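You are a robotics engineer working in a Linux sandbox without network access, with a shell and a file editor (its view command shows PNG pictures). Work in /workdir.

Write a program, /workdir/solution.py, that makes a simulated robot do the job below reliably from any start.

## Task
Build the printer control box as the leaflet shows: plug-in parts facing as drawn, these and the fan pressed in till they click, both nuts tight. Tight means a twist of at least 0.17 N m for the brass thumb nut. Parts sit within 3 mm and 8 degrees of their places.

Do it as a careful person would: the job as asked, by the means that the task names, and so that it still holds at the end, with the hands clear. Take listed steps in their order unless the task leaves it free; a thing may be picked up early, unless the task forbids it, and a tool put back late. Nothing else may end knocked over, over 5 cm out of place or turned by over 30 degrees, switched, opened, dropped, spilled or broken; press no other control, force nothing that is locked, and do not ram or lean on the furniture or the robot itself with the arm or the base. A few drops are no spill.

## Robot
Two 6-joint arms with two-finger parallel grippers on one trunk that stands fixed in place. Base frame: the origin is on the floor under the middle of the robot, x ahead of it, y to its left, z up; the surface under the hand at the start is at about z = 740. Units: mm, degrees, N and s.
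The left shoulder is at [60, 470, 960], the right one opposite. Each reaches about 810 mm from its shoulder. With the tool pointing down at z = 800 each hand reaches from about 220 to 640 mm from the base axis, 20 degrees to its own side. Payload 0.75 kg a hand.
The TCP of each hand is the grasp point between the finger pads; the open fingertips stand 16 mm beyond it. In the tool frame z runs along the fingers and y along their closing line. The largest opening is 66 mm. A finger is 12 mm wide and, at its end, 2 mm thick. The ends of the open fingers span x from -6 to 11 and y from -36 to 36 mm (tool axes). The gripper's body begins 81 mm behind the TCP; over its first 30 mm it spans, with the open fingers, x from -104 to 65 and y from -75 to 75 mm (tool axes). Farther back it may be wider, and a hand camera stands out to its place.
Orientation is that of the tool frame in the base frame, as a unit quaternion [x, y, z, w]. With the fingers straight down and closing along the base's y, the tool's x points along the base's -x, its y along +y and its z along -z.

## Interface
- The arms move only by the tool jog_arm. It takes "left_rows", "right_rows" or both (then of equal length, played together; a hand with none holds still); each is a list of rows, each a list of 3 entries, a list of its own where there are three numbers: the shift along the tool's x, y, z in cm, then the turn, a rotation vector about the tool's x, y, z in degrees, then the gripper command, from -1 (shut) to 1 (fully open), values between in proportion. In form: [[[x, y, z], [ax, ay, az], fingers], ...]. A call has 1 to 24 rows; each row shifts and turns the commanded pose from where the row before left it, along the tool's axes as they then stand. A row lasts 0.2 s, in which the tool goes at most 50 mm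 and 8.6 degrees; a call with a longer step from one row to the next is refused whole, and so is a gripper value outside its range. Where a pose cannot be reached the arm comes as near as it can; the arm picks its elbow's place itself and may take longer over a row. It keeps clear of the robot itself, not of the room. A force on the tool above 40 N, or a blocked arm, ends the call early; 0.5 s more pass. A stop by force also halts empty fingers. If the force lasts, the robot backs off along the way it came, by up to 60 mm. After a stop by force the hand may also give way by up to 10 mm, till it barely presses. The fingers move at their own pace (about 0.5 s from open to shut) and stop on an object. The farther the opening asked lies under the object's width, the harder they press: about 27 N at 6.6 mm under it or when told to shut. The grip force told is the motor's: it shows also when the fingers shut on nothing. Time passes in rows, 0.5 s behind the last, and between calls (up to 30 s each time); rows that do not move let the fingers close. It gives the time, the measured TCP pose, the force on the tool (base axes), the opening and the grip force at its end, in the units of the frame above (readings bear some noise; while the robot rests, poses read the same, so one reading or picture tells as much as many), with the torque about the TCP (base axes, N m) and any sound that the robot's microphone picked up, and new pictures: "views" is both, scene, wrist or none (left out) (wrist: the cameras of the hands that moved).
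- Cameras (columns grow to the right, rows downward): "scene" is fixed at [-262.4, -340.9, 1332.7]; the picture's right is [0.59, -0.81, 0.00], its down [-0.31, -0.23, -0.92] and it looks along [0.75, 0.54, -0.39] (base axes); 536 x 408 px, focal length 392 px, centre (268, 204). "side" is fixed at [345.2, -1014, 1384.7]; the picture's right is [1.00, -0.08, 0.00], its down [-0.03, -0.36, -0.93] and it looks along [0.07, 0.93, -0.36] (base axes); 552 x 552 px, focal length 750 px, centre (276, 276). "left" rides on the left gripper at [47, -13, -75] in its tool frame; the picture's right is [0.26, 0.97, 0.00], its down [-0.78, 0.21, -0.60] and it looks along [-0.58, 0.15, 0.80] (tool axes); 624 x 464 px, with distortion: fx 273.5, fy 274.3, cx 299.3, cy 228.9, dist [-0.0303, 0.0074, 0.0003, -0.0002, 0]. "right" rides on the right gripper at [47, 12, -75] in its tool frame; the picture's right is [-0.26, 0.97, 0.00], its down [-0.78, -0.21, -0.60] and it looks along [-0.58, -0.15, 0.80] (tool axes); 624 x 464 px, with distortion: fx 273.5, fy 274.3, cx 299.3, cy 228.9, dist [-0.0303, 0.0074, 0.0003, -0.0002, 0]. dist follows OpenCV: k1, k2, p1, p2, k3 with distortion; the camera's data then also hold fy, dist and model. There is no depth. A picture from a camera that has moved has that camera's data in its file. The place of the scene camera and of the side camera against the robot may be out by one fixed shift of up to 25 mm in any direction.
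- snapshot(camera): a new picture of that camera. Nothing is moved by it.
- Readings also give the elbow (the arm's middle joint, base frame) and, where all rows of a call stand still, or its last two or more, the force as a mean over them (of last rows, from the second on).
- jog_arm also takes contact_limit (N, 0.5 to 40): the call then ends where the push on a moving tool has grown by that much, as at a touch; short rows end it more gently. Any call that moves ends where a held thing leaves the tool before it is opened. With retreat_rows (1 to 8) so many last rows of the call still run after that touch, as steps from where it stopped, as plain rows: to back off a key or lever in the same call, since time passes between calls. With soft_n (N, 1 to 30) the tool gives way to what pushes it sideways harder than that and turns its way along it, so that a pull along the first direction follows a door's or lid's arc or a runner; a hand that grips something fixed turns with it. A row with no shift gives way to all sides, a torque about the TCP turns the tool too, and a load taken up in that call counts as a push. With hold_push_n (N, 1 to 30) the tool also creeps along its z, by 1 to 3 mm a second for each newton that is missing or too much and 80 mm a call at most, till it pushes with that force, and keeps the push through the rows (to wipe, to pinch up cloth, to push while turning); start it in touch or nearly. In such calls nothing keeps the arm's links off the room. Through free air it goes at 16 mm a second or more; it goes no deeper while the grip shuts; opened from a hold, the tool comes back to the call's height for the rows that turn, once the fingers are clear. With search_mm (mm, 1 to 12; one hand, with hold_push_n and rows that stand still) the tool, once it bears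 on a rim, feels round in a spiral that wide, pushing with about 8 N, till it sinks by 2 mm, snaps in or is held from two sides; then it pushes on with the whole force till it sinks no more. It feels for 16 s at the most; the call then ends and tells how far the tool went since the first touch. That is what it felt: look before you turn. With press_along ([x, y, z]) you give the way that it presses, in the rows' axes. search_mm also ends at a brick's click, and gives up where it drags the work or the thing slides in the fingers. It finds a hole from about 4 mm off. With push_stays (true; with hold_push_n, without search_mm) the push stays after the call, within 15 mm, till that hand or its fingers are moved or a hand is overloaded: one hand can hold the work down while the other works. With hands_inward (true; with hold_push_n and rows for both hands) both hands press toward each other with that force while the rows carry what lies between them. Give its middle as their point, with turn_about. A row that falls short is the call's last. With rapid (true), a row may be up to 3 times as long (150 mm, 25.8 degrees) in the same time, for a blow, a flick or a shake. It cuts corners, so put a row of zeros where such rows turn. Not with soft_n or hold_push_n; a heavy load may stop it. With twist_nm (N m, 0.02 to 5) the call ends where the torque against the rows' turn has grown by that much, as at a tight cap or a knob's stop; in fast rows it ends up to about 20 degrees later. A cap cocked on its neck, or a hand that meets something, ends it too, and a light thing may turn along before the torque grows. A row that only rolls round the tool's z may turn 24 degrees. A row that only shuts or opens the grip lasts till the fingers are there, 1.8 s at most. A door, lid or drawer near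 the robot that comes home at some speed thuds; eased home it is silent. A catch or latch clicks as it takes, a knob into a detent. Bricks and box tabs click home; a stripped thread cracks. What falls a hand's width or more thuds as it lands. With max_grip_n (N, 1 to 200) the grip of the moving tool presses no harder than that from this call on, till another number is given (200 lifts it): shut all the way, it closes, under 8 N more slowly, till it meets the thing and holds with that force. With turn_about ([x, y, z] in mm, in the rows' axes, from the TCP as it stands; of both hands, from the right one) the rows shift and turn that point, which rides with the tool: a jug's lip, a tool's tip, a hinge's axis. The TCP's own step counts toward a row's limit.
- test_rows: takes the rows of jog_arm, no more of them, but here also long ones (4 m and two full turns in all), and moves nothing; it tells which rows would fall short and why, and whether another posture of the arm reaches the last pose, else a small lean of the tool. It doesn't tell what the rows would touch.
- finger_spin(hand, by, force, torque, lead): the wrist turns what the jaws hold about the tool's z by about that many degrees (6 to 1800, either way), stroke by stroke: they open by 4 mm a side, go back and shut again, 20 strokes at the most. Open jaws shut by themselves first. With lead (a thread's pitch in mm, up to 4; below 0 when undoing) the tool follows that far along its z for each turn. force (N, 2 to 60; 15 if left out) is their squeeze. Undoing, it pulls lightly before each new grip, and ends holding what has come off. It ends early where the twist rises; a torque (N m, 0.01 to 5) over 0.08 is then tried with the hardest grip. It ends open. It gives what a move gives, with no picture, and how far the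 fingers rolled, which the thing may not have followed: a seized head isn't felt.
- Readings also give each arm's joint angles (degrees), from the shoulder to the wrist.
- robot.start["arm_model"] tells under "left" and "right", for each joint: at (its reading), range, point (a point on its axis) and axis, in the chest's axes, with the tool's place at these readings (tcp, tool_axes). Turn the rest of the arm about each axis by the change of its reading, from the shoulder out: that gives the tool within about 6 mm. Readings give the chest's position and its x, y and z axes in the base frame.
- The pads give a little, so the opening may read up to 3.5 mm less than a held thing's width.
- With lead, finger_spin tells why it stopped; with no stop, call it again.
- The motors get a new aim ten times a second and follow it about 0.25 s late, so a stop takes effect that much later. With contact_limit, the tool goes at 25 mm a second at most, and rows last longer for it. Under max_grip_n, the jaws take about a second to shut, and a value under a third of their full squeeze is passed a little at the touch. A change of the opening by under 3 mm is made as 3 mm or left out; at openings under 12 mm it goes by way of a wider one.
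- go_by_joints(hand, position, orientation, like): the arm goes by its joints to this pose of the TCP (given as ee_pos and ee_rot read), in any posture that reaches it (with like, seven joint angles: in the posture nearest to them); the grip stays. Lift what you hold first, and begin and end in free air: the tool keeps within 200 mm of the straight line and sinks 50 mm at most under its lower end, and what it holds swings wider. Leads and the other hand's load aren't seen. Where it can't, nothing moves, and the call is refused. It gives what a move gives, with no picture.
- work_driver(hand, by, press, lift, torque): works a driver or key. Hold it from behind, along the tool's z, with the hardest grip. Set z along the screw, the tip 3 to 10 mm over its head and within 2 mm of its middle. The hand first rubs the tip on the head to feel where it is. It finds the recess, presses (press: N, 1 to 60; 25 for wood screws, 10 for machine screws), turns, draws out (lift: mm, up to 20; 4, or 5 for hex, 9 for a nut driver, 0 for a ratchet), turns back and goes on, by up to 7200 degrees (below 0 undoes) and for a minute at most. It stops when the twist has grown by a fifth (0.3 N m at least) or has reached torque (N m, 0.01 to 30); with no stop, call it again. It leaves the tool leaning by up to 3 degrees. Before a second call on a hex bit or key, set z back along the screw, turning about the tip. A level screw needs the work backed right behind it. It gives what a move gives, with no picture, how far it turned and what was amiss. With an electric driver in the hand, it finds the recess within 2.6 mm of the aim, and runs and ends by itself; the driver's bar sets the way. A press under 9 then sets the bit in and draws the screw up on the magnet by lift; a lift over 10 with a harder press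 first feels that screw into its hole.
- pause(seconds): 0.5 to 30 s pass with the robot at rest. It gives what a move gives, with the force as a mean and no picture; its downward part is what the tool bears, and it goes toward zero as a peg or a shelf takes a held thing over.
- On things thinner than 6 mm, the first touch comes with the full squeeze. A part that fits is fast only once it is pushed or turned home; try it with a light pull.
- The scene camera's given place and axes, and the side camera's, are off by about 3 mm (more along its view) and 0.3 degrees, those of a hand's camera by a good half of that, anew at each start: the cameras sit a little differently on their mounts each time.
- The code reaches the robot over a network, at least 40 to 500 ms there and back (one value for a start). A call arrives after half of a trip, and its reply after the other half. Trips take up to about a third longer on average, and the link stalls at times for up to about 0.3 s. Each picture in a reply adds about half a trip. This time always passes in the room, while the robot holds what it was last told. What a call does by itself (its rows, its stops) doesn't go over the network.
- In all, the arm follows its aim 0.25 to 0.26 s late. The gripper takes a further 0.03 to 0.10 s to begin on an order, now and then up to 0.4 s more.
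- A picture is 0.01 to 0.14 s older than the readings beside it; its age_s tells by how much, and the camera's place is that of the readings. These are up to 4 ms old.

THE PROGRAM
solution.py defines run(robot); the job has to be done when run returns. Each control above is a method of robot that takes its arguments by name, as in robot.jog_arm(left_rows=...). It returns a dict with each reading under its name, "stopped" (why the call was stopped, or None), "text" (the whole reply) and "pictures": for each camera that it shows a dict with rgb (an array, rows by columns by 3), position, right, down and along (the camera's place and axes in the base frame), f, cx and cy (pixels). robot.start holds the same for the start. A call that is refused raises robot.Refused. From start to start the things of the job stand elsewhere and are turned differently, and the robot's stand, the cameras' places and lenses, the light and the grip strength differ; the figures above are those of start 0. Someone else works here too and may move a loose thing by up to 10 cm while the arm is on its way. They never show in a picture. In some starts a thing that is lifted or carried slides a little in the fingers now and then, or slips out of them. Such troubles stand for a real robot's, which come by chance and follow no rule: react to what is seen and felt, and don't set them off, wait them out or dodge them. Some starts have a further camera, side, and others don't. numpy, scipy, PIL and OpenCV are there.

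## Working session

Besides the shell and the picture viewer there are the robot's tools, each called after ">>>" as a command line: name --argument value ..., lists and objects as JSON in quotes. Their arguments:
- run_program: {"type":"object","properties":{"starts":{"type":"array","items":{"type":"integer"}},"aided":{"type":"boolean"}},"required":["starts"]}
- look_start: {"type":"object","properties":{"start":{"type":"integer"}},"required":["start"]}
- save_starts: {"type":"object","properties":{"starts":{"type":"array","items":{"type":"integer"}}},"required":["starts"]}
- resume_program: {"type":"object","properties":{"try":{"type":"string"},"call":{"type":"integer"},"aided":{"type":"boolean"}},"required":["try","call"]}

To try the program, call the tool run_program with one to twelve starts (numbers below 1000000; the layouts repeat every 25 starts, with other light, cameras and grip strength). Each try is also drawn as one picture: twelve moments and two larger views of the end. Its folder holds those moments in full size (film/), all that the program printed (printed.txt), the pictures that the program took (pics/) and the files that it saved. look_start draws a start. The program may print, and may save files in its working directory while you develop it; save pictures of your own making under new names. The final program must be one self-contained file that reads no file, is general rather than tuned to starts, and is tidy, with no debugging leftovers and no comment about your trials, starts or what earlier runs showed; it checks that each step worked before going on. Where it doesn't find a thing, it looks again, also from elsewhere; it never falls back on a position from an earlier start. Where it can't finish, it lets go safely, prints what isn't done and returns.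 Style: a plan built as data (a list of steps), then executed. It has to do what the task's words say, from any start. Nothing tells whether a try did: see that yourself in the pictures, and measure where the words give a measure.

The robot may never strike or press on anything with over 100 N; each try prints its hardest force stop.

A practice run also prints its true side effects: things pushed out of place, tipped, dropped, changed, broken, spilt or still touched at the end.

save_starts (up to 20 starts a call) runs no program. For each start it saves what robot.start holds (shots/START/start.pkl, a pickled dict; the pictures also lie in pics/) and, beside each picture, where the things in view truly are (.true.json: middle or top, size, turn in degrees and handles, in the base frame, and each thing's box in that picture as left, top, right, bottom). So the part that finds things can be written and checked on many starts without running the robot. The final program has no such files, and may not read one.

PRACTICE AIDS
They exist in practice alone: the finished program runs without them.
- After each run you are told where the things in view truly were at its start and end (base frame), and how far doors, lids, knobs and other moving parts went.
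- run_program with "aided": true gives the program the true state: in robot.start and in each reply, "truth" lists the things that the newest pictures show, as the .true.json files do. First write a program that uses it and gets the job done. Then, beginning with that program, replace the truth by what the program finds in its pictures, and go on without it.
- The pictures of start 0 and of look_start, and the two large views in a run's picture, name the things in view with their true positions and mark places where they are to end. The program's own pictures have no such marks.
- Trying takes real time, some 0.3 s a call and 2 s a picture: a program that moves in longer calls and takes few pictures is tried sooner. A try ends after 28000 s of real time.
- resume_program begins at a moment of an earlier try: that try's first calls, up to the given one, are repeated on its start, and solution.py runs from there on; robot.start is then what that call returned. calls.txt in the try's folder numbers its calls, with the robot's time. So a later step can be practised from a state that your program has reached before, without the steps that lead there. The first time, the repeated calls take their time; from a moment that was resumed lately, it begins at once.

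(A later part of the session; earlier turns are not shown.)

View /workdir/v/a.png

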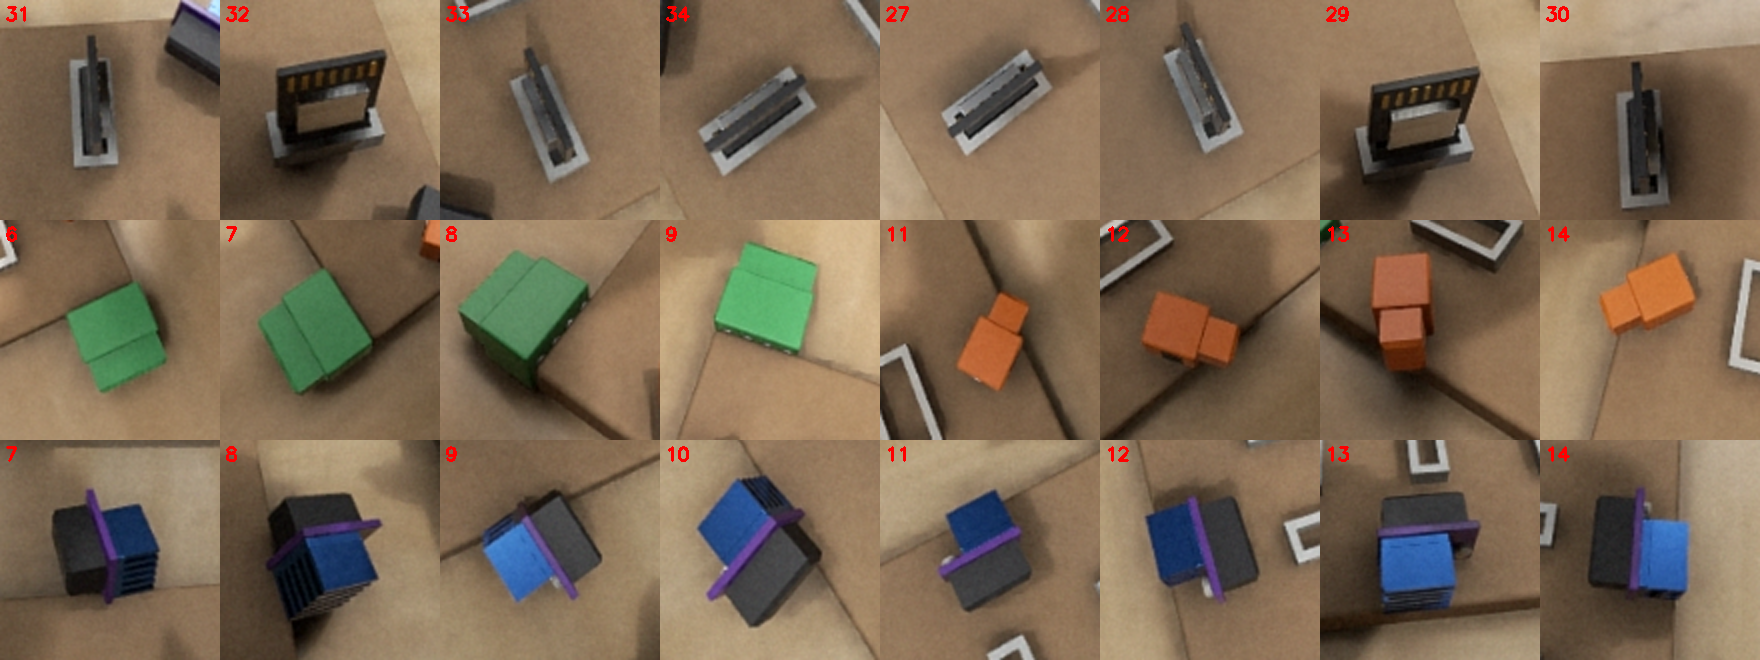

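```bash
cd /workdir && wc -l src/*.py exp/*.py && cat mk.sh
```

```text
  128 src/a_geom.py
  294 src/b_vision.py
   98 src/c_models.py
   65 src/d_camera.py
   70 src/e_arm.py
   37 exp/dev.py
   24 exp/e1.py
   32 exp/e2.py
   28 exp/e3.py
   26 exp/e4.py
   44 exp/e5.py
   28 exp/e6.py
   72 exp/lib0.py
   42 exp/lib1.py
   35 exp/m1.py
   36 exp/m2.py
   41 exp/m3.py
   22 exp/m4.py
   22 exp/m5.py
   43 exp/m6.py
   19 exp/m7.py
   39 exp/m8.py
   32 exp/m9.py
  142 exp/vt.py
 1419 total
#!/bin/bash
# mk.sh [experiment file] : development build ; mk.sh final : final build
cd /workdir
if [ "$1" = final ]; then cat src/*.py | grep -v '# dev$' > solution.py; else cat src/*.py $1 exp/dev.py > solution.py; fi
python3 -m py_compile solution.py
```

```bash
cd /workdir && cat src/a_geom.py src/b_vision.py
```

```text
"""Builds the printer control box with two soft arms, steered by the hand cameras.

Lengths are in mm, angles in degrees, and poses are 4 x 4 matrices.
"""
import copy
import itertools
from collections import namedtuple

import cv2
import numpy as np
from scipy.spatial import ConvexHull, cKDTree
from scipy.spatial.transform import Rotation

# ---------------------------------------------------------------- geometry

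UP = np.array([0.0, 0.0, 1.0])


def pose(position=(0, 0, 0), rotation=None):
    T = np.eye(4)
    T[:3, 3] = position
    if rotation is not None:
        T[:3, :3] = rotation
    return T


def shift(x=0.0, y=0.0, z=0.0):
    return pose((x, y, z))


def turn(x=0.0, y=0.0, z=0.0):
    """The pose that is turned by this rotation vector."""
    return pose(rotation=cv2.Rodrigues(np.radians([x, y, z]))[0])


def rotvec(T):
    return Rotation.from_matrix(T[:3, :3]).as_rotvec(degrees=True)


def inverse(T):
    return pose(-T[:3, :3].T @ T[:3, 3], T[:3, :3].T)


def carry(T, points):
    """Points given in the frame T, in the frame that T is given in."""
    return np.asarray(points, float) @ T[:3, :3].T + T[:3, 3]


def nudge(T, twist):
    """T shifted by twist[:3] and turned about its own origin by twist[3:], in the outer axes."""
    return pose(T[:3, 3] + twist[:3], (turn(*twist[3:]) @ T)[:3, :3])


def gap(A, B):
    """The twist that nudges A to B."""
    return np.r_[B[:3, 3] - A[:3, 3], rotvec(B[:3, :3] @ A[:3, :3].T)]


def unit(v):
    return v / np.maximum(np.linalg.norm(v, axis=-1, keepdims=True), 1e-9)


def norm(v):
    return np.linalg.norm(v, axis=-1)


def angle(u, v):
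    return np.degrees(np.arccos(np.clip(unit(u) @ unit(v), -1, 1)))


def heading(v):
    return np.degrees(np.arctan2(v[1], v[0]))


def wrap(degrees):
    return (degrees + 180) % 360 - 180


# ---------------------------------------------------------------- kinematics

ELBOW_OFFSET, UPPER_ARM, FOREARM, HAND = 59.55, 300.0, 300.0, 199.7


class Chain:
    """One arm: waist, shoulder, elbow, forearm roll, wrist pitch, wrist roll."""

    def __init__(self, shoulder, sense):
        self.shoulder, self.sense = shoulder, sense

    def frames(self, q):
        """The frame of each joint, and last that of the tool."""
        s = self.sense
        links = [pose(self.shoulder) @ turn(z=s * q[0]), turn(y=q[1]),
                 shift(ELBOW_OFFSET, 0, UPPER_ARM) @ turn(y=q[2]),
                 shift(z=FOREARM) @ turn(z=s * q[3]), turn(y=q[4]), turn(z=s * q[5]), shift(z=HAND)]
        return list(itertools.accumulate(links, np.matmul))

    def forward(self, q):
        return self.frames(q)[-1]

    def jacobian(self, q, point=(0, 0, 0)):
        """Shift (mm) of a point of the tool and turn (degrees) for one degree of each joint."""
        frames = self.frames(q)
        axes = np.array([F[:3, 1] if j in (1, 2, 4) else self.sense * F[:3, 2]
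                         for j, F in enumerate(frames[:6])])
        levers = carry(frames[-1], point) - np.array([F[:3, 3] for F in frames[:6]])
        return np.c_[np.radians(np.cross(axes, levers)), axes].T

    def solve(self, T):
        """Joint angles for one pose or a stack of poses, elbow up and wrist bent down."""
        R = T[..., :3, :3]
        wrist = T[..., :3, 3] - HAND * R[..., 2] - self.shoulder
        upper, crook = np.hypot(ELBOW_OFFSET, UPPER_ARM), np.arctan2(ELBOW_OFFSET, UPPER_ARM)
        waist = np.arctan2(wrist[..., 1], wrist[..., 0])
        bend = np.arccos(np.clip((norm(wrist) ** 2 - upper ** 2 - FOREARM ** 2)
                                 / (2 * upper * FOREARM), -1, 1))
        lift = (np.arctan2(norm(wrist[..., :2]), wrist[..., 2])
                - np.arctan2(FOREARM * np.sin(bend), upper + FOREARM * np.cos(bend)))
        cw, sw = np.cos(waist)[..., None], np.sin(waist)[..., None]
        cf, sf = np.cos(lift + bend)[..., None], np.sin(lift + bend)[..., None]
        outward = cw * R[..., 0, :] + sw * R[..., 1, :]
        x = cf * outward - sf * R[..., 2, :]
        y = cw * R[..., 1, :] - sw * R[..., 0, :]
        z = sf * outward + cf * R[..., 2, :]
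        s = self.sense
        return np.degrees(np.stack([
            s * waist, lift - crook, bend + crook, s * np.arctan2(y[..., 2], x[..., 2]),
            np.arccos(np.clip(z[..., 2], -1, 1)), s * np.arctan2(z[..., 1], -z[..., 0])], axis=-1))


# ---------------------------------------------------------------- pictures and shapes

# Each material's spread of tint and its colours from shade to glare, with the bench balanced to BENCH_COLOUR.
BENCH_COLOUR = np.array([190.0, 155.0, 110.0])
PALETTE = {
    "wood": (0.02, "50381f 805f3d 9c7b50 b49060 b8966b c09f76 caac85 dcc098"),
    "fibre": (0.02, "44301e 63462d 7a5e44 815f41 8b6a4b 9d7852 a9845d b8956f"),
    "black": (0.03, "090807 101710 1d150f 1e1b19 1c2019 332f2c 383028 45403b 534f4b 6b665e 737373 908d8e"),
    "grey": (0.025, "6b5e50 837360 8d8b8f be9f91 baab96 bdb09f b8b0aa 9a9488 dcd0c0 f5ecdd"),
    "blue": (0.06, "0b131e 0a1931 0c2232 222837 162e51 283e61 2d548d 465c80 4775ac 7798ba 2c62b4 a0c0e8"),
    "purple": (0.07, "2c1830 38184c 523565 6a5376 5f2d8c"),
    "red": (0.06, "53140e 461910 ae2c23 a3372d 994136 c83028 d87068"),
    "green": (0.042, "294521 323f1f 46874a 4c844b 658a58 60945c 4ca856 80c084"),
    "circuit": (0.04, "182c1a 26502f 315938 3a553a 496045 6b7c63 3c7448"),
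    "orange": (0.055, "4f1f08 76330c 6f3719 a1501f b16030 dc7430 e89058"),
    "brass": (0.04, "3d2b0f 583a14 6e420f 7a5925 98701c ae8639 c8a352 e9cc84"),
}
COLOUR = {name: k for k, name in enumerate(PALETTE)}


def colour_table():
    """For every colour, in steps of four levels: the chance of each material against all the others."""
    def features(rgb, width):
        r, g, b = np.log(rgb + 20.0).T
        return np.c_[(r - g) / width, (b - g) / width, (r + g + b) / 0.55].astype(np.float32)

    densities = []
    for width, codes in PALETTE.values():
        grid = features(np.indices((64, 64, 64)).reshape(3, -1).T * 4 + 2, width)
        swatches = features(np.reshape(list(bytes.fromhex(codes)), (-1, 3)), width)
        densities.append(np.mean([(1 + norm(grid - one) ** 2 / 6) ** -4.5 for one in swatches], axis=0) / width ** 2)
    densities = np.array(densities).T
    shares = densities * [0.4 if name in ("wood", "fibre") else 0.05 for name in PALETTE]
    return (densities / (densities + shares.sum(1, keepdims=True) - shares + 1e-3)).astype(np.float32)


CHANCES = colour_table()


class Shape:
    """A thing made of convex solids, each given as (colour, corner points)."""

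    def __init__(self, solids, spacing=1.0):
        self.solids = solids  # dev
        self.faces, self.first_faces, normals, colours, edges = [], [], [], [], {}
        for number, (colour, corners) in enumerate(solids):
            self.first_faces.append(len(self.faces))
            for plane in np.unique(np.round(ConvexHull(corners).equations, 4) + 0.0, axis=0):
                ring = np.flatnonzero(np.abs(corners @ plane[:3] + plane[3]) < 0.02)
                spokes = corners[ring] - corners[ring].mean(0)
                ring = ring[np.argsort(np.arctan2(spokes @ np.cross(plane[:3], spokes[0]), spokes @ spokes[0]))]
                for a, b in zip(ring, np.roll(ring, -1)):
                    edge = edges.setdefault((number, min(a, b), max(a, b)), [corners[a], corners[b]])
                    edge.append(len(self.faces))
                self.faces.append(corners[ring])
                normals.append(plane[:3])
                colours.append(COLOUR[colour])
        self.normals, self.colours = np.array(normals), np.array(colours)
        self.anchors = np.array([face[0] for face in self.faces])
        self.corners = np.concatenate(self.faces)
        self.starts = np.cumsum([0] + [len(face) for face in self.faces])
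        points, tangents, sides = [], [], []
        for a, b, *pair in edges.values():
            count = int(round(norm(b - a) / spacing))
            for k in range(count):
                points.append(a + (b - a) * (k + 0.5) / count)
                tangents.append(unit(b - a))
                sides.append((pair[0], pair[-1]))
        self.points, self.tangents, self.sides = np.array(points), np.array(tangents), np.array(sides)
        self.middle = (self.corners.min(0) + self.corners.max(0)) / 2
        self.half = np.ptp(self.corners, axis=0) / 2

    def distance(self, points, far):
        """How far at least each point is from the shape (below zero: inside), up to `far`."""
        distances = np.full(len(points), float(far))
        near = np.flatnonzero((np.abs(points - self.middle) < self.half + far).all(1))
        if len(near):
            heights = self.normals @ points[near].T - np.sum(self.normals * self.anchors, axis=1)[:, None]
            distances[near] = np.min([faces.max(0) for faces in np.split(heights, self.first_faces[1:])], axis=0)
        return np.minimum(distances, far)


def box(colour, x, y, z):
    """A block from its three ranges; a single number is a width about zero."""
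    spans = [(-s / 2, s / 2) if np.isscalar(s) else s for s in (x, y, z)]
    return colour, np.array(list(itertools.product(*spans)), float)


def prism(colour, x, y, z, radius, sides=12):
    angles = 2 * np.pi * np.arange(sides) / sides
    return colour, np.array([(x + radius * np.cos(a), y + radius * np.sin(a), h) for a in angles for h in z])


def frame(colour, x, y, z, length, width, wall):
    """Four walls round a pocket of this length and width."""
    a, b = length / 2, width / 2
    return ([box(colour, sorted((x + s * a, x + s * (a + wall))), (y - b - wall, y + b + wall), z) for s in (-1, 1)]
            + [box(colour, (x - a, x + a), sorted((y + s * b, y + s * (b + wall))), z) for s in (-1, 1)])


class Lens:
    def __init__(self, picture):
        self.height, self.width = picture["rgb"].shape[:2]
        self.focal = np.array([picture["f"], picture.get("fy", picture["f"])])
        self.centre = np.array([picture["cx"], picture["cy"]])
        matrix = np.array([[self.focal[0], 0, self.centre[0]], [0, self.focal[1], self.centre[1]], [0, 0, 1]])
        self.maps = cv2.initUndistortRectifyMap(matrix, np.array(picture.get("dist", np.zeros(5)), float), None,
                                                matrix, (self.width, self.height), cv2.CV_32FC1)
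        self.rays = self.ray(np.dstack(np.meshgrid(np.arange(self.width), np.arange(self.height)))).astype(np.float32)

    def straighten(self, rgb):
        return cv2.remap(rgb, *self.maps, cv2.INTER_CUBIC, borderMode=cv2.BORDER_REPLICATE)

    def project(self, points):
        return points[..., :2] / np.maximum(points[..., 2:], 5.0) * self.focal + self.centre

    def ray(self, pixels):
        flat = (np.asarray(pixels) - self.centre) / self.focal
        return np.concatenate([flat, np.ones_like(flat[..., :1])], axis=-1)

    def render(self, shape, T):
        """Nearness (1 / depth) and face number (-1 for none) at each pixel; T is in the camera's frame."""
        nearness = np.zeros((self.height, self.width), np.float32)
        faces = np.full(nearness.shape, -1, np.int16)
        pixels = self.project(carry(T, shape.corners))
        normals = shape.normals @ T[:3, :3].T
        offsets = np.sum(normals * carry(T, shape.anchors), axis=1)
        low = np.maximum(np.floor(np.minimum.reduceat(pixels, shape.starts[:-1])), 0).astype(int)
        high = np.minimum(np.maximum.reduceat(pixels, shape.starts[:-1]) + 2, (self.width, self.height)).astype(int)
        for k in np.flatnonzero((offsets < -0.5) & (high > low).all(1)):
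            window = np.s_[low[k, 1]:high[k, 1], low[k, 0]:high[k, 0]]
            inside = np.zeros(faces[window].shape, np.uint8)
            ring = pixels[shape.starts[k]:shape.starts[k + 1]] - low[k]
            cv2.fillConvexPoly(inside, np.round(ring * 16).astype(np.int32), 1, shift=4)
            near = self.rays[window] @ (normals[k] / offsets[k]).astype(np.float32)
            front = (inside > 0) & (near > nearness[window])
            nearness[window][front] = near[front]
            faces[window][front] = k
        return nearness, faces


def sample(image, pixels, mode=cv2.INTER_LINEAR):
    pixels = np.asarray(pixels, np.float32)
    return cv2.remap(image, pixels[..., 0], pixels[..., 1], mode, borderMode=cv2.BORDER_REPLICATE)


def widen(mask, by):
    return cv2.dilate(mask.astype(np.uint8), cv2.getStructuringElement(cv2.MORPH_ELLIPSE, (2 * by + 1,) * 2)) > 0


def spread(position, rotation):
    """A pose covariance from standard deviations, each one number or three."""
    return np.diag(np.r_[np.ones(3) * position, np.ones(3) * rotation] ** 2)


def turned(covariance, T):
    both = np.kron(np.eye(2), T[:3, :3])
    return both @ covariance @ both.T


class Fit:
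    """A pose, its covariance, and how well the picture bears it out."""

    def __init__(self, T, covariance, edges=0.0, colours=0.0, area=0):
        self.T, self.covariance = T, covariance
        self.edges, self.colours, self.area = edges, colours, area

    def moved(self, by):
        return Fit(by @ self.T, turned(self.covariance, by), self.edges, self.colours, self.area)

    @property
    def merit(self):
        return (self.colours - 0.35) * self.area * (0.3 + self.edges)


class View:
    """One picture of a hand camera. Poses go in and out in the frame that `camera` is given in."""

    def __init__(self, lens, rgb, camera, hidden):
        self.lens, self.camera, self.hidden = lens, camera, hidden
        self.image = cv2.GaussianBlur(rgb.astype(np.float32), (0, 0), 0.6)
        level = np.clip(self.image / 4, 0, 63).astype(np.int32)
        self.chance = CHANCES[level @ np.array([64 * 64, 64, 1], np.int32)]

    def pixels(self, points):
        return self.lens.project(carry(inverse(self.camera), points))

    def on_level(self, pixels, height):
        rays = self.lens.ray(pixels) @ self.camera[:3, :3].T
        return self.camera[:3, 3] + rays * (height - self.camera[2, 3]) / np.minimum(rays[..., 2:], -1e-3)

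    def shows(self, pixels, margin=3):
        size = np.array([self.lens.width, self.lens.height])
        spots = np.clip(np.round(pixels).astype(int), 0, size - 1)
        return ((pixels > margin) & (pixels < size - 1 - margin)).all(-1) & ~self.hidden[spots[..., 1], spots[..., 0]]

    def backdrop(self, things):
        """The nearness and the material (-1 for none) that these things give each pixel."""
        nearness, colours = np.zeros(self.hidden.shape, np.float32), np.full(self.hidden.shape, -1)
        for thing in things:
            near, faces = self.lens.render(thing.shape, inverse(self.camera) @ thing.T)
            front = near > nearness
            nearness[front], colours[front] = near[front], thing.shape.colours[faces[front]]
        return nearness, colours

    def past(self, things, margin=3):
        """This view without the pixels that these things cover."""
        view = copy.copy(self)
        view.hidden = self.hidden | widen(self.backdrop(things)[1] >= 0, margin)
        return view

    def share(self, shape, T):
        """How much of the shape lies in the free part of the picture."""
        return self.shows(self.pixels(carry(T, shape.points))).mean()

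    def outline(self, shape, local):
        """The edge points in sight, their pixels and normals, and the faces on their two sides."""
        nearness, faces = self.lens.render(shape, local)
        points = carry(local, shape.points)
        pixels = self.lens.project(points)
        along = self.lens.project(points + 0.1 * shape.tangents @ local[:3, :3].T) - pixels
        normals = unit(along[:, ::-1] * (1, -1))
        beside = pixels[:, None] + normals[:, None] * [[-1.3], [1.3]]
        flanks = sample(faces, beside, cv2.INTER_NEAREST)
        a, b = flanks.T
        seen = (self.shows(pixels) & (flanks[:, :, None] == shape.sides[:, None]).any((1, 2))
                & (sample(nearness, beside, cv2.INTER_NEAREST).min(1) * (points[:, 2] - 1) < 1)
                & ((np.minimum(a, b) < 0) | (shape.colours[a] != shape.colours[b])
                   | (np.sum(shape.normals[a] * shape.normals[b], axis=1) < 0.8)))
        return shape.points[seen], pixels[seen], normals[seen], flanks[seen]

    def colour_borders(self, pixels, normals, colours, reach):
        """How far along each normal the first colour gives way to the second (-1: anything else)."""
        steps = np.arange(-reach - 2.5, reach + 3)
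        spots = np.round(pixels[:, None] + normals[:, None] * steps[:, None]).astype(int)
        rows, columns = np.clip(spots[..., 1], 0, self.lens.height - 1), np.clip(spots[..., 0], 0, self.lens.width - 1)
        a, b = (self.chance[rows, columns, side[:, None]] for side in colours.T)
        contrast = np.where(colours[:, :1] < 0, 1 - b, a) - np.where(colours[:, 1:] < 0, 1 - a, b)
        response = np.lib.stride_tricks.sliding_window_view(contrast, 6, axis=1) @ (np.array([1, 2, 2, -2, -2, -1]) / 10)
        offsets = np.arange(-reach, reach + 1)
        best = np.argmax(response * np.exp(-0.5 * (offsets / reach) ** 2), axis=1)
        strength = np.clip(2 * response[np.arange(len(best)), best] - 0.3, 0, 1)
        return offsets[best], strength

    def sharp_borders(self, pixels, normals, reach):
        """How far along each normal the nearest clear edge lies, to a fraction of a pixel."""
        steps = np.arange(-reach - 1, reach + 1.1, 0.5)
        profile = sample(self.image, pixels[:, None] + normals[:, None] * steps[:, None])
        slope = norm(profile[:, 2:] - profile[:, :-2])
        before, here, after = slope[:, :-2], slope[:, 1:-1], slope[:, 2:]
        peaks = (here > before) & (here >= after)
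        best = np.argmax(peaks * np.minimum(here, 30) * np.exp(-0.5 * (steps[2:-2] / reach) ** 2), axis=1)
        before, here, after, found = (v[np.arange(len(best)), best] for v in (before, here, after, peaks))
        offsets = steps[2:-2][best] + 0.25 * (before - after) / np.minimum(before - 2 * here + after, -1e-3)
        return offsets * found, np.clip((here - 3) / 8, 0, 1) * found

    def agreement(self, shape, T):
        """The share of the thing's pixels that have the right colour, and their number."""
        faces = self.lens.render(shape, inverse(self.camera) @ T)[1]
        rows, columns = np.nonzero((faces >= 0) & ~self.hidden)
        if not len(rows):
            return 0.0, 0
        return float(self.chance[rows, columns, shape.colours[faces[rows, columns]]].mean()), len(rows)

    def fit(self, shape, T, covariance, reaches=(8, 5, 3, 2, 2), start=None):
        """Slides the shape onto the picture: first by colours, at two pixels and less by edges."""
        back = inverse(self.camera)
        expected, prior = back @ T, np.linalg.inv(turned(covariance, back))
        local = expected if start is None else back @ start
        for reach in reaches:
            points, pixels, normals, flanks = self.outline(shape, local)
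            if len(points) < 12:
                return Fit(T, covariance)
            if reach > 2:
                colours = np.where(flanks < 0, -1, shape.colours[flanks])
                offsets, strength = self.colour_borders(pixels, normals, colours, reach)
            else:
                offsets, strength = self.sharp_borders(pixels, normals, reach)
            targets = pixels + normals * offsets[:, None]
            worth = 12 / np.sqrt(len(points))
            for round_ in range(4):
                seen = carry(local, points)
                misses = np.sum((targets - self.lens.project(seen)) * normals, axis=1)
                push = normals * self.lens.focal / seen[:, 2:]
                push = np.c_[push, -np.sum(push * seen[:, :2], axis=1) / seen[:, 2]]
                J = np.c_[push, np.radians(np.cross(seen - local[:3, 3], push))]
                weights = worth * strength / (1 + (misses * (1 + round_) / reach) ** 2)
                knowledge = J.T @ (J * weights[:, None]) + prior
                local = nudge(local, np.linalg.solve(knowledge, J.T @ (weights * misses) + prior @ gap(local, expected)))
        edges = float(np.mean(strength * (np.abs(misses) < 0.8)))
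        return Fit(local, np.linalg.inv(knowledge), edges,
                   *self.agreement(shape, self.camera @ local)).moved(self.camera)
```

```bash
cd /workdir && cat src/c_models.py src/d_camera.py src/e_arm.py exp/dev.py
```

```text
# ---------------------------------------------------------------- the things of the job
# Each thing has its origin in the middle of its underside (the main board: of its upper face),
# x to the right as drawn in the leaflet, y to the back and z up.

PEGS = [(-64, 44), (64, 14), (-64, -44), (64, -44)]
POSTS = [(-83, 0), (83, 0)]
SOCKET_DEPTH = 6.0
SOCKETS = {  # colour, x, y, pocket along x, pocket along y
    "X": ("black", -42, 32, 8.6, 18.6), "Y": ("black", -14, 32, 8.6, 18.6),
    "Z": ("black", 14, 32, 8.6, 18.6), "E": ("black", 42, 32, 8.6, 18.6),
    "RADIO": ("black", -45, 0, 18.6, 5.0),
    "10A": ("red", -48, -32, 4.4, 15.6), "15A": ("blue", -24, -32, 4.4, 15.6),
    "POWER": ("green", 8, -34, 19.6, 8.6), "HEAT": ("orange", 42, -34, 10.6, 8.6),
}


def board_solids():
    solids = [box("circuit", 140, 100, (-1.6, 0)), box("grey", 26, 14, (0, 20)), box("black", (30, 44), 14, (0, 1)),
              box("grey", (-70, -58), (-24, -12), (0, 7))]
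    solids += [prism("grey", 57, y, (0, 9), 3.4) for y in (-8.5, -20.5)]
    solids += [prism("black", x, y, (0, 0.05), 2.75, 8) for x, y in PEGS]
    for colour, x, y, length, width in SOCKETS.values():
        solids += frame(colour, x, y, (0, SOCKET_DEPTH), length, width, 2)
    return solids


def case_solids():
    solids = [box("black", 184, 109, (0, 4))] + frame("black", 0, 0, (0, 14), 184, 109, 3)
    for x, y in POSTS:
        solids += [prism("black", x, y, (4, 44), 6), prism("grey", x, y, (44, 57.5), 3)]
    for x, y in PEGS:
        solids += [prism("brass", x, y, (4, 10), 4.5, 6), prism("grey", x, y, (10, 15.5), 2, 6)]
    return solids


def hood_solids():
    solids = [box("grey", 190, 115, (0, 33)), prism("black", 0, 0, (33, 33.05), 17.5, 16)]
    solids += frame("grey", 0, 0, (33, 42), 40.6, 40.6, 3)
    return solids + [prism("black", x, y, (33, 33.05), 3.7) for x, y in POSTS]


def module_board_solids():
    solids = [box("fibre", 250, 200, (0, 8))] + [box("grey", (x - 2, x + 2), (0, 80), (8, 16)) for x in (-45, 45)]
    for k, pocket in enumerate([(9.5, 19.5)] * 4 + [(5, 16.5)] * 2 + [(19.5, 6)]):
        solids += frame("grey", 33.5 * k - 99, -61, (8, 14), *pocket, 2)
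    return solids


def hood_board_solids():
    return ([box("fibre", 250, 200, (0, 8))] + [prism("grey", x, -66, (8, 14), 2.5, 6) for x in (58, 104)]
            + frame("grey", -95, -66, (8, 14), 20.5, 9.5, 2) + frame("grey", -51, -66, (8, 14), 11.5, 9.5, 2))


def fuse_solids(colour):
    blades = [box("grey", 3.9, sorted((s * 1.9, s * 7)), (0.5, 8)) for s in (-1, 1)]
    return [box(colour, 3.8, 14.5, (0, 8)), box(colour, 5, 19, (8, 19))] + blades


def plug_solids(colour, length):
    return [box(colour, length - 2, 8, (0, 8)), box(colour, length, 12, (8, 21))]


def fan_solids():
    dots = [prism("grey", x, y, (20, 20.1), 2, 8) for x in (-16, 16) for y in (-16, 16)]
    return [box("black", 40, 40, (0, 20)), prism("grey", 0, 0, (20, 20.1), 7.1, 16)] + dots


SHAPES = {
    "module board": Shape(module_board_solids(), 3.0),
    "hood board": Shape(hood_board_solids(), 3.0),
    "case": Shape(case_solids(), 2.0),
    "main board": Shape(board_solids(), 2.0),
    "hood": Shape(hood_solids(), 2.0),
    "driver": Shape([box("black", 7.8, 17.8, (0.2, 9.2)), box("purple", 15, 20.6, (9.2, 10.8)),
                     box("blue", 14, (-4, 10), (10.8, 21))]),
    "radio": Shape([box("black", 18, 4.4, (0, 8)), box("black", 21, 1.8, (8, 28)),
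                    box("grey", 14, (-3.5, -0.9), (11, 21))]),
    "red fuse": Shape(fuse_solids("red")),
    "blue fuse": Shape(fuse_solids("blue")),
    "green plug": Shape(plug_solids("green", 21)),
    "orange plug": Shape(plug_solids("orange", 12)),
    "nut": Shape([prism("brass", 0, 0, (0, 4), 7), prism("brass", 0, 0, (4, 14), 12),
                  prism("black", 0, 0, (14, 14.05), 3.25)]),
    "fan": Shape(fan_solids(), 1.5),
}

# A finger in the tool's frame, y counted from its gripping face.
FINGER_TIP = np.array([3.9, 0.0, 16.6])
FINGER_EDGES = [((-1, 0.05, 16.6), (8.8, 0.1, 16.6), 8), ((-1, 0.05, 16.6), (-21.4, 5.7, -40), 16),
                ((8.8, 2.1, 16.6), (14.1, 13.9, -10), 16)]
FINGER_HULLS = [
    np.array([(-1, 0, 16.6), (8.8, 0, 16.6), (-1, 2.1, 16.6), (8.8, 2.1, 16.6),
              (-21.4, 5.7, -40), (-21.4, 27, -40), (20, 5.7, -40), (20, 27, -40)]),
    np.array([(16.7 + 10 * np.cos(a), y, -48 + 10 * np.sin(a)) for a in np.arange(12) * np.pi / 6 for y in (5, 28)]),
    box("black", (-22, 23), (5.7, 28), (-66, -40))[1],
]


# ---------------------------------------------------------------- the hand cameras

FULL_OPENING = 66.0


class Camera:
    """A hand camera: where it sits on the tool, its white balance and what the fingers hide."""

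    def __init__(self, picture, tool):
        self.lens = Lens(picture)
        self.told_mount = inverse(tool) @ self.told_pose(picture)
        self.mount = self.told_mount.copy()
        self.gain = np.ones(3)

    @staticmethod
    def told_pose(picture):
        u, _, v = np.linalg.svd(np.array([picture["right"], picture["down"], picture["along"]]).T)
        return pose(picture["position"], u @ v)

    def finger_pixels(self, points, opening, side):
        return self.lens.project(carry(inverse(self.mount), (points + (0, opening / 2, 0)) * (1, side, 1)))

    def hidden(self, opening):
        mask = np.zeros((self.lens.height, self.lens.width), np.uint8)
        for side, hull in itertools.product((-1, 1), FINGER_HULLS):
            corners = np.round(self.finger_pixels(hull, opening, side)).astype(np.int32)
            cv2.fillConvexPoly(mask, cv2.convexHull(corners), 1)
        return widen(mask, 3)

    def calibrate(self, images, opening):
        """Finds the true mount from the outline of the dark fingers, which stand alike in all images."""
        lines = [np.linspace(a, b, count + 4)[2:-2] for a, b, count in FINGER_EDGES]
        points = np.concatenate(lines)
        ahead = np.concatenate([line + 0.1 * unit(line[1] - line[0]) for line in lines])
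        mean = np.mean(images, axis=0) * self.gain
        silhouette = np.clip(mean[..., [0, 0, 0]], 75, 110)
        for reach in (16, 12, 8, 4, 2, 2):
            view = View(self.lens, silhouette if reach > 2 else mean, self.mount, None)
            rows, borders = [], []
            for side in (-1, 1):
                pixels = self.finger_pixels(points, opening, side)
                normals = unit((self.finger_pixels(ahead, opening, side) - pixels)[:, ::-1] * (1, -1))
                inward = self.finger_pixels(np.array([[3.0, 4.0, -5.0]]), opening, side) - pixels
                normals *= -np.sign(np.sum(normals * inward, axis=1))[:, None]
                borders.append(view.sharp_borders(pixels, normals, reach))
                moved = [self.finger_pixels(points - step * (1, side, 1), opening, side) for step in np.eye(3)]
                rows.append(np.sum((moved - pixels) * normals, axis=2).T)
            J, (miss, strength) = np.concatenate(rows), np.concatenate(borders, axis=1)
            step = np.zeros(3)
            for round_ in range(5):
                weight = strength / (1 + ((miss - J @ step) * (1 + round_) / reach) ** 2)
                step = np.linalg.solve(J.T @ (J * weight[:, None]) + np.eye(3), J.T @ (weight * miss))
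            self.mount[:3, 3] += step

    def balance(self, images):
        """Sets the white balance by the bench, which is the commonest colour in these images."""
        pixels = np.concatenate([image[~self.hidden(FULL_OPENING)][::7] for image in images]) + 1.0
        tints = np.log(pixels[:, ::2] / pixels[:, 1:2])
        middle = np.log(BENCH_COLOUR[::2] / BENCH_COLOUR[1])
        for width in (0.25, 0.15, 0.1, 0.07, 0.05, 0.05, 0.05):
            bench = (norm(tints - middle) < width) & (pixels[:, 0] > 80)
            middle = tints[bench].mean(0)
        self.gain = BENCH_COLOUR / np.percentile(pixels[bench], 70, axis=0)


# ---------------------------------------------------------------- the arms

# How far a joint's command must lead it before it moves, downward and upward.
SLACK = np.array([[-0.18, -2.1, -0.8, -0.12, -0.3, -0.2], [0.18, 0.1, 0.2, 0.12, 0.2, 0.2]])
JOINTS = [0, 1, 3, 4, 5, 6]


class Arm:
    """One arm. `reading` and `command` are the motors' angles; poses going in and out are true ones."""

    def __init__(self, robot, name):
        self.robot, self.name = robot, name
        shoulder = np.add(robot.start["chest position"], robot.start["arm_model"][name]["point"][1])
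        self.chain = Chain(np.round(shoulder), -1 if name == "left" else 1)
        self.offsets = np.zeros(6)
        self.take(robot.start)
        self.command, self.jaws = self.reading, self.opening

    def take(self, reply):
        self.reply = reply
        self.opening = reply[self.name + "_opening"]
        coarse = np.array(reply[self.name + "_joint angles"])[JOINTS]
        miss = reply[self.name + "_ee_pos"] - self.chain.forward(coarse)[:3, 3]
        self.reading = coarse + np.linalg.pinv(self.chain.jacobian(coarse)[:3]) @ miss

    @property
    def joints(self):
        return self.reading + self.offsets

    @property
    def tool(self):
        return self.chain.forward(self.joints)

    def anchor(self, T):
        """Goes to a pose near by in free air with an absolute command, so that the command is known again."""
        self.command = self.chain.solve(T) - self.offsets
        goal = self.chain.forward(self.command)
        self.take(self.robot.go_by_joints(hand=self.name, position=goal[:3, 3].tolist(),
                                          orientation=Rotation.from_matrix(goal[:3, :3]).as_quat().tolist(),
                                          like=self.reply[self.name + "_joint angles"]))

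    def play(self, commands, **options):
        """Sends the motors through these angles in rows short enough to be accepted."""
        rows, here = [], self.chain.forward(self.command)
        for command in commands:
            change = command - self.command
            speeds = [self.chain.jacobian(q) @ change for q in np.linspace(self.command, command, 4)]
            count = int(max(max(norm(v[:3]) / 42, norm(v[3:]) / 8) for v in speeds)) + 1
            for q in np.linspace(self.command, command, count + 1)[1:]:
                step = inverse(here) @ self.chain.forward(q)
                rows.append([(step[:3, 3] / 10).tolist(), rotvec(step).tolist(), min(2 * self.jaws / FULL_OPENING - 1, 1)])
                here = here @ step
            self.command = command
        for first in range(0, len(rows), 24):
            self.take(self.robot.jog_arm(**{self.name + "_rows": rows[first:first + 24]}, **options))
            if self.reply["stopped"]:
                self.command = self.reading
                return False
        return True

    def follow(self, path, rest=0, **options):
        """Moves through these true joint angles, each command leading by the joint's slack."""
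        commands, before = [], self.joints
        for q in path:
            share = np.clip((q - before) / 0.2 + 0.5, 0, 1)
            commands.append(q - self.offsets + SLACK[0] + share * (SLACK[1] - SLACK[0]))
            before = q
        return self.play(commands + commands[-1:] * rest, **options)


# ---- development wrapper
import pickle,time,traceback
np.set_printoptions(suppress=True,linewidth=200,precision=1)
LOG=None
def log(*a):
    s=' '.join(f'{v:.2f}' if isinstance(v,(float,np.floating)) else ' '.join(str(v).split()).replace('[ ','[') for v in a)
    print(f'#{Recorder.n}',s,file=LOG,flush=True)
def brief(T): return f'{T[:3,3]} r{rotvec(T)}'
class Recorder:
    n=0; truth=None
    def __init__(s,robot):
        s.robot=robot; s.start=robot.start; s.Refused=robot.Refused; s.f=open('calls.pkl','wb'); s.keep('start',{},robot.start)
    def keep(s,name,k,r):
        r=dict(r); r['pictures']={c:{a:b for a,b in p.items() if a!='rgb'} for c,p in (r.get('pictures') or {}).items()}
        if r.get('truth'): Recorder.truth=r['truth']
        pickle.dump((name,k,r,{a.name:(np.array(a.command),np.array(a.offsets)) for a in ARMS}),s.f); s.f.flush()
        ex=[l for l in r['text'].split('\n') if not l.startswith(('left_','right_','time','chest')) and 'joints allow' not in l and 'stops so far' not in l and 'picture' not in l and l not in('','taken')]
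        if ex and name!='start': log('!!',ex)
    def __getattr__(s,name):
        def call(**k):
            try: r=getattr(s.robot,name)(**k)
            except s.Refused as e: log('REFUSED',name,e); raise
            Recorder.n+=1; s.keep(name,k,r); return r
        return call
ARMS=[]
_init=Arm.__init__
def _i(s,*a): _init(s,*a); ARMS.append(s)
Arm.__init__=_i
_run=run
def run(robot):
    global LOG
    LOG=open('log.txt','w'); pickle.dump(robot.start,open('start.pkl','wb')); t=time.time()
    try: _run(Recorder(robot))
    except Exception: log(traceback.format_exc()); print(traceback.format_exc()[-300:])
    log('real',time.time()-t,'cpu',time.process_time())
```

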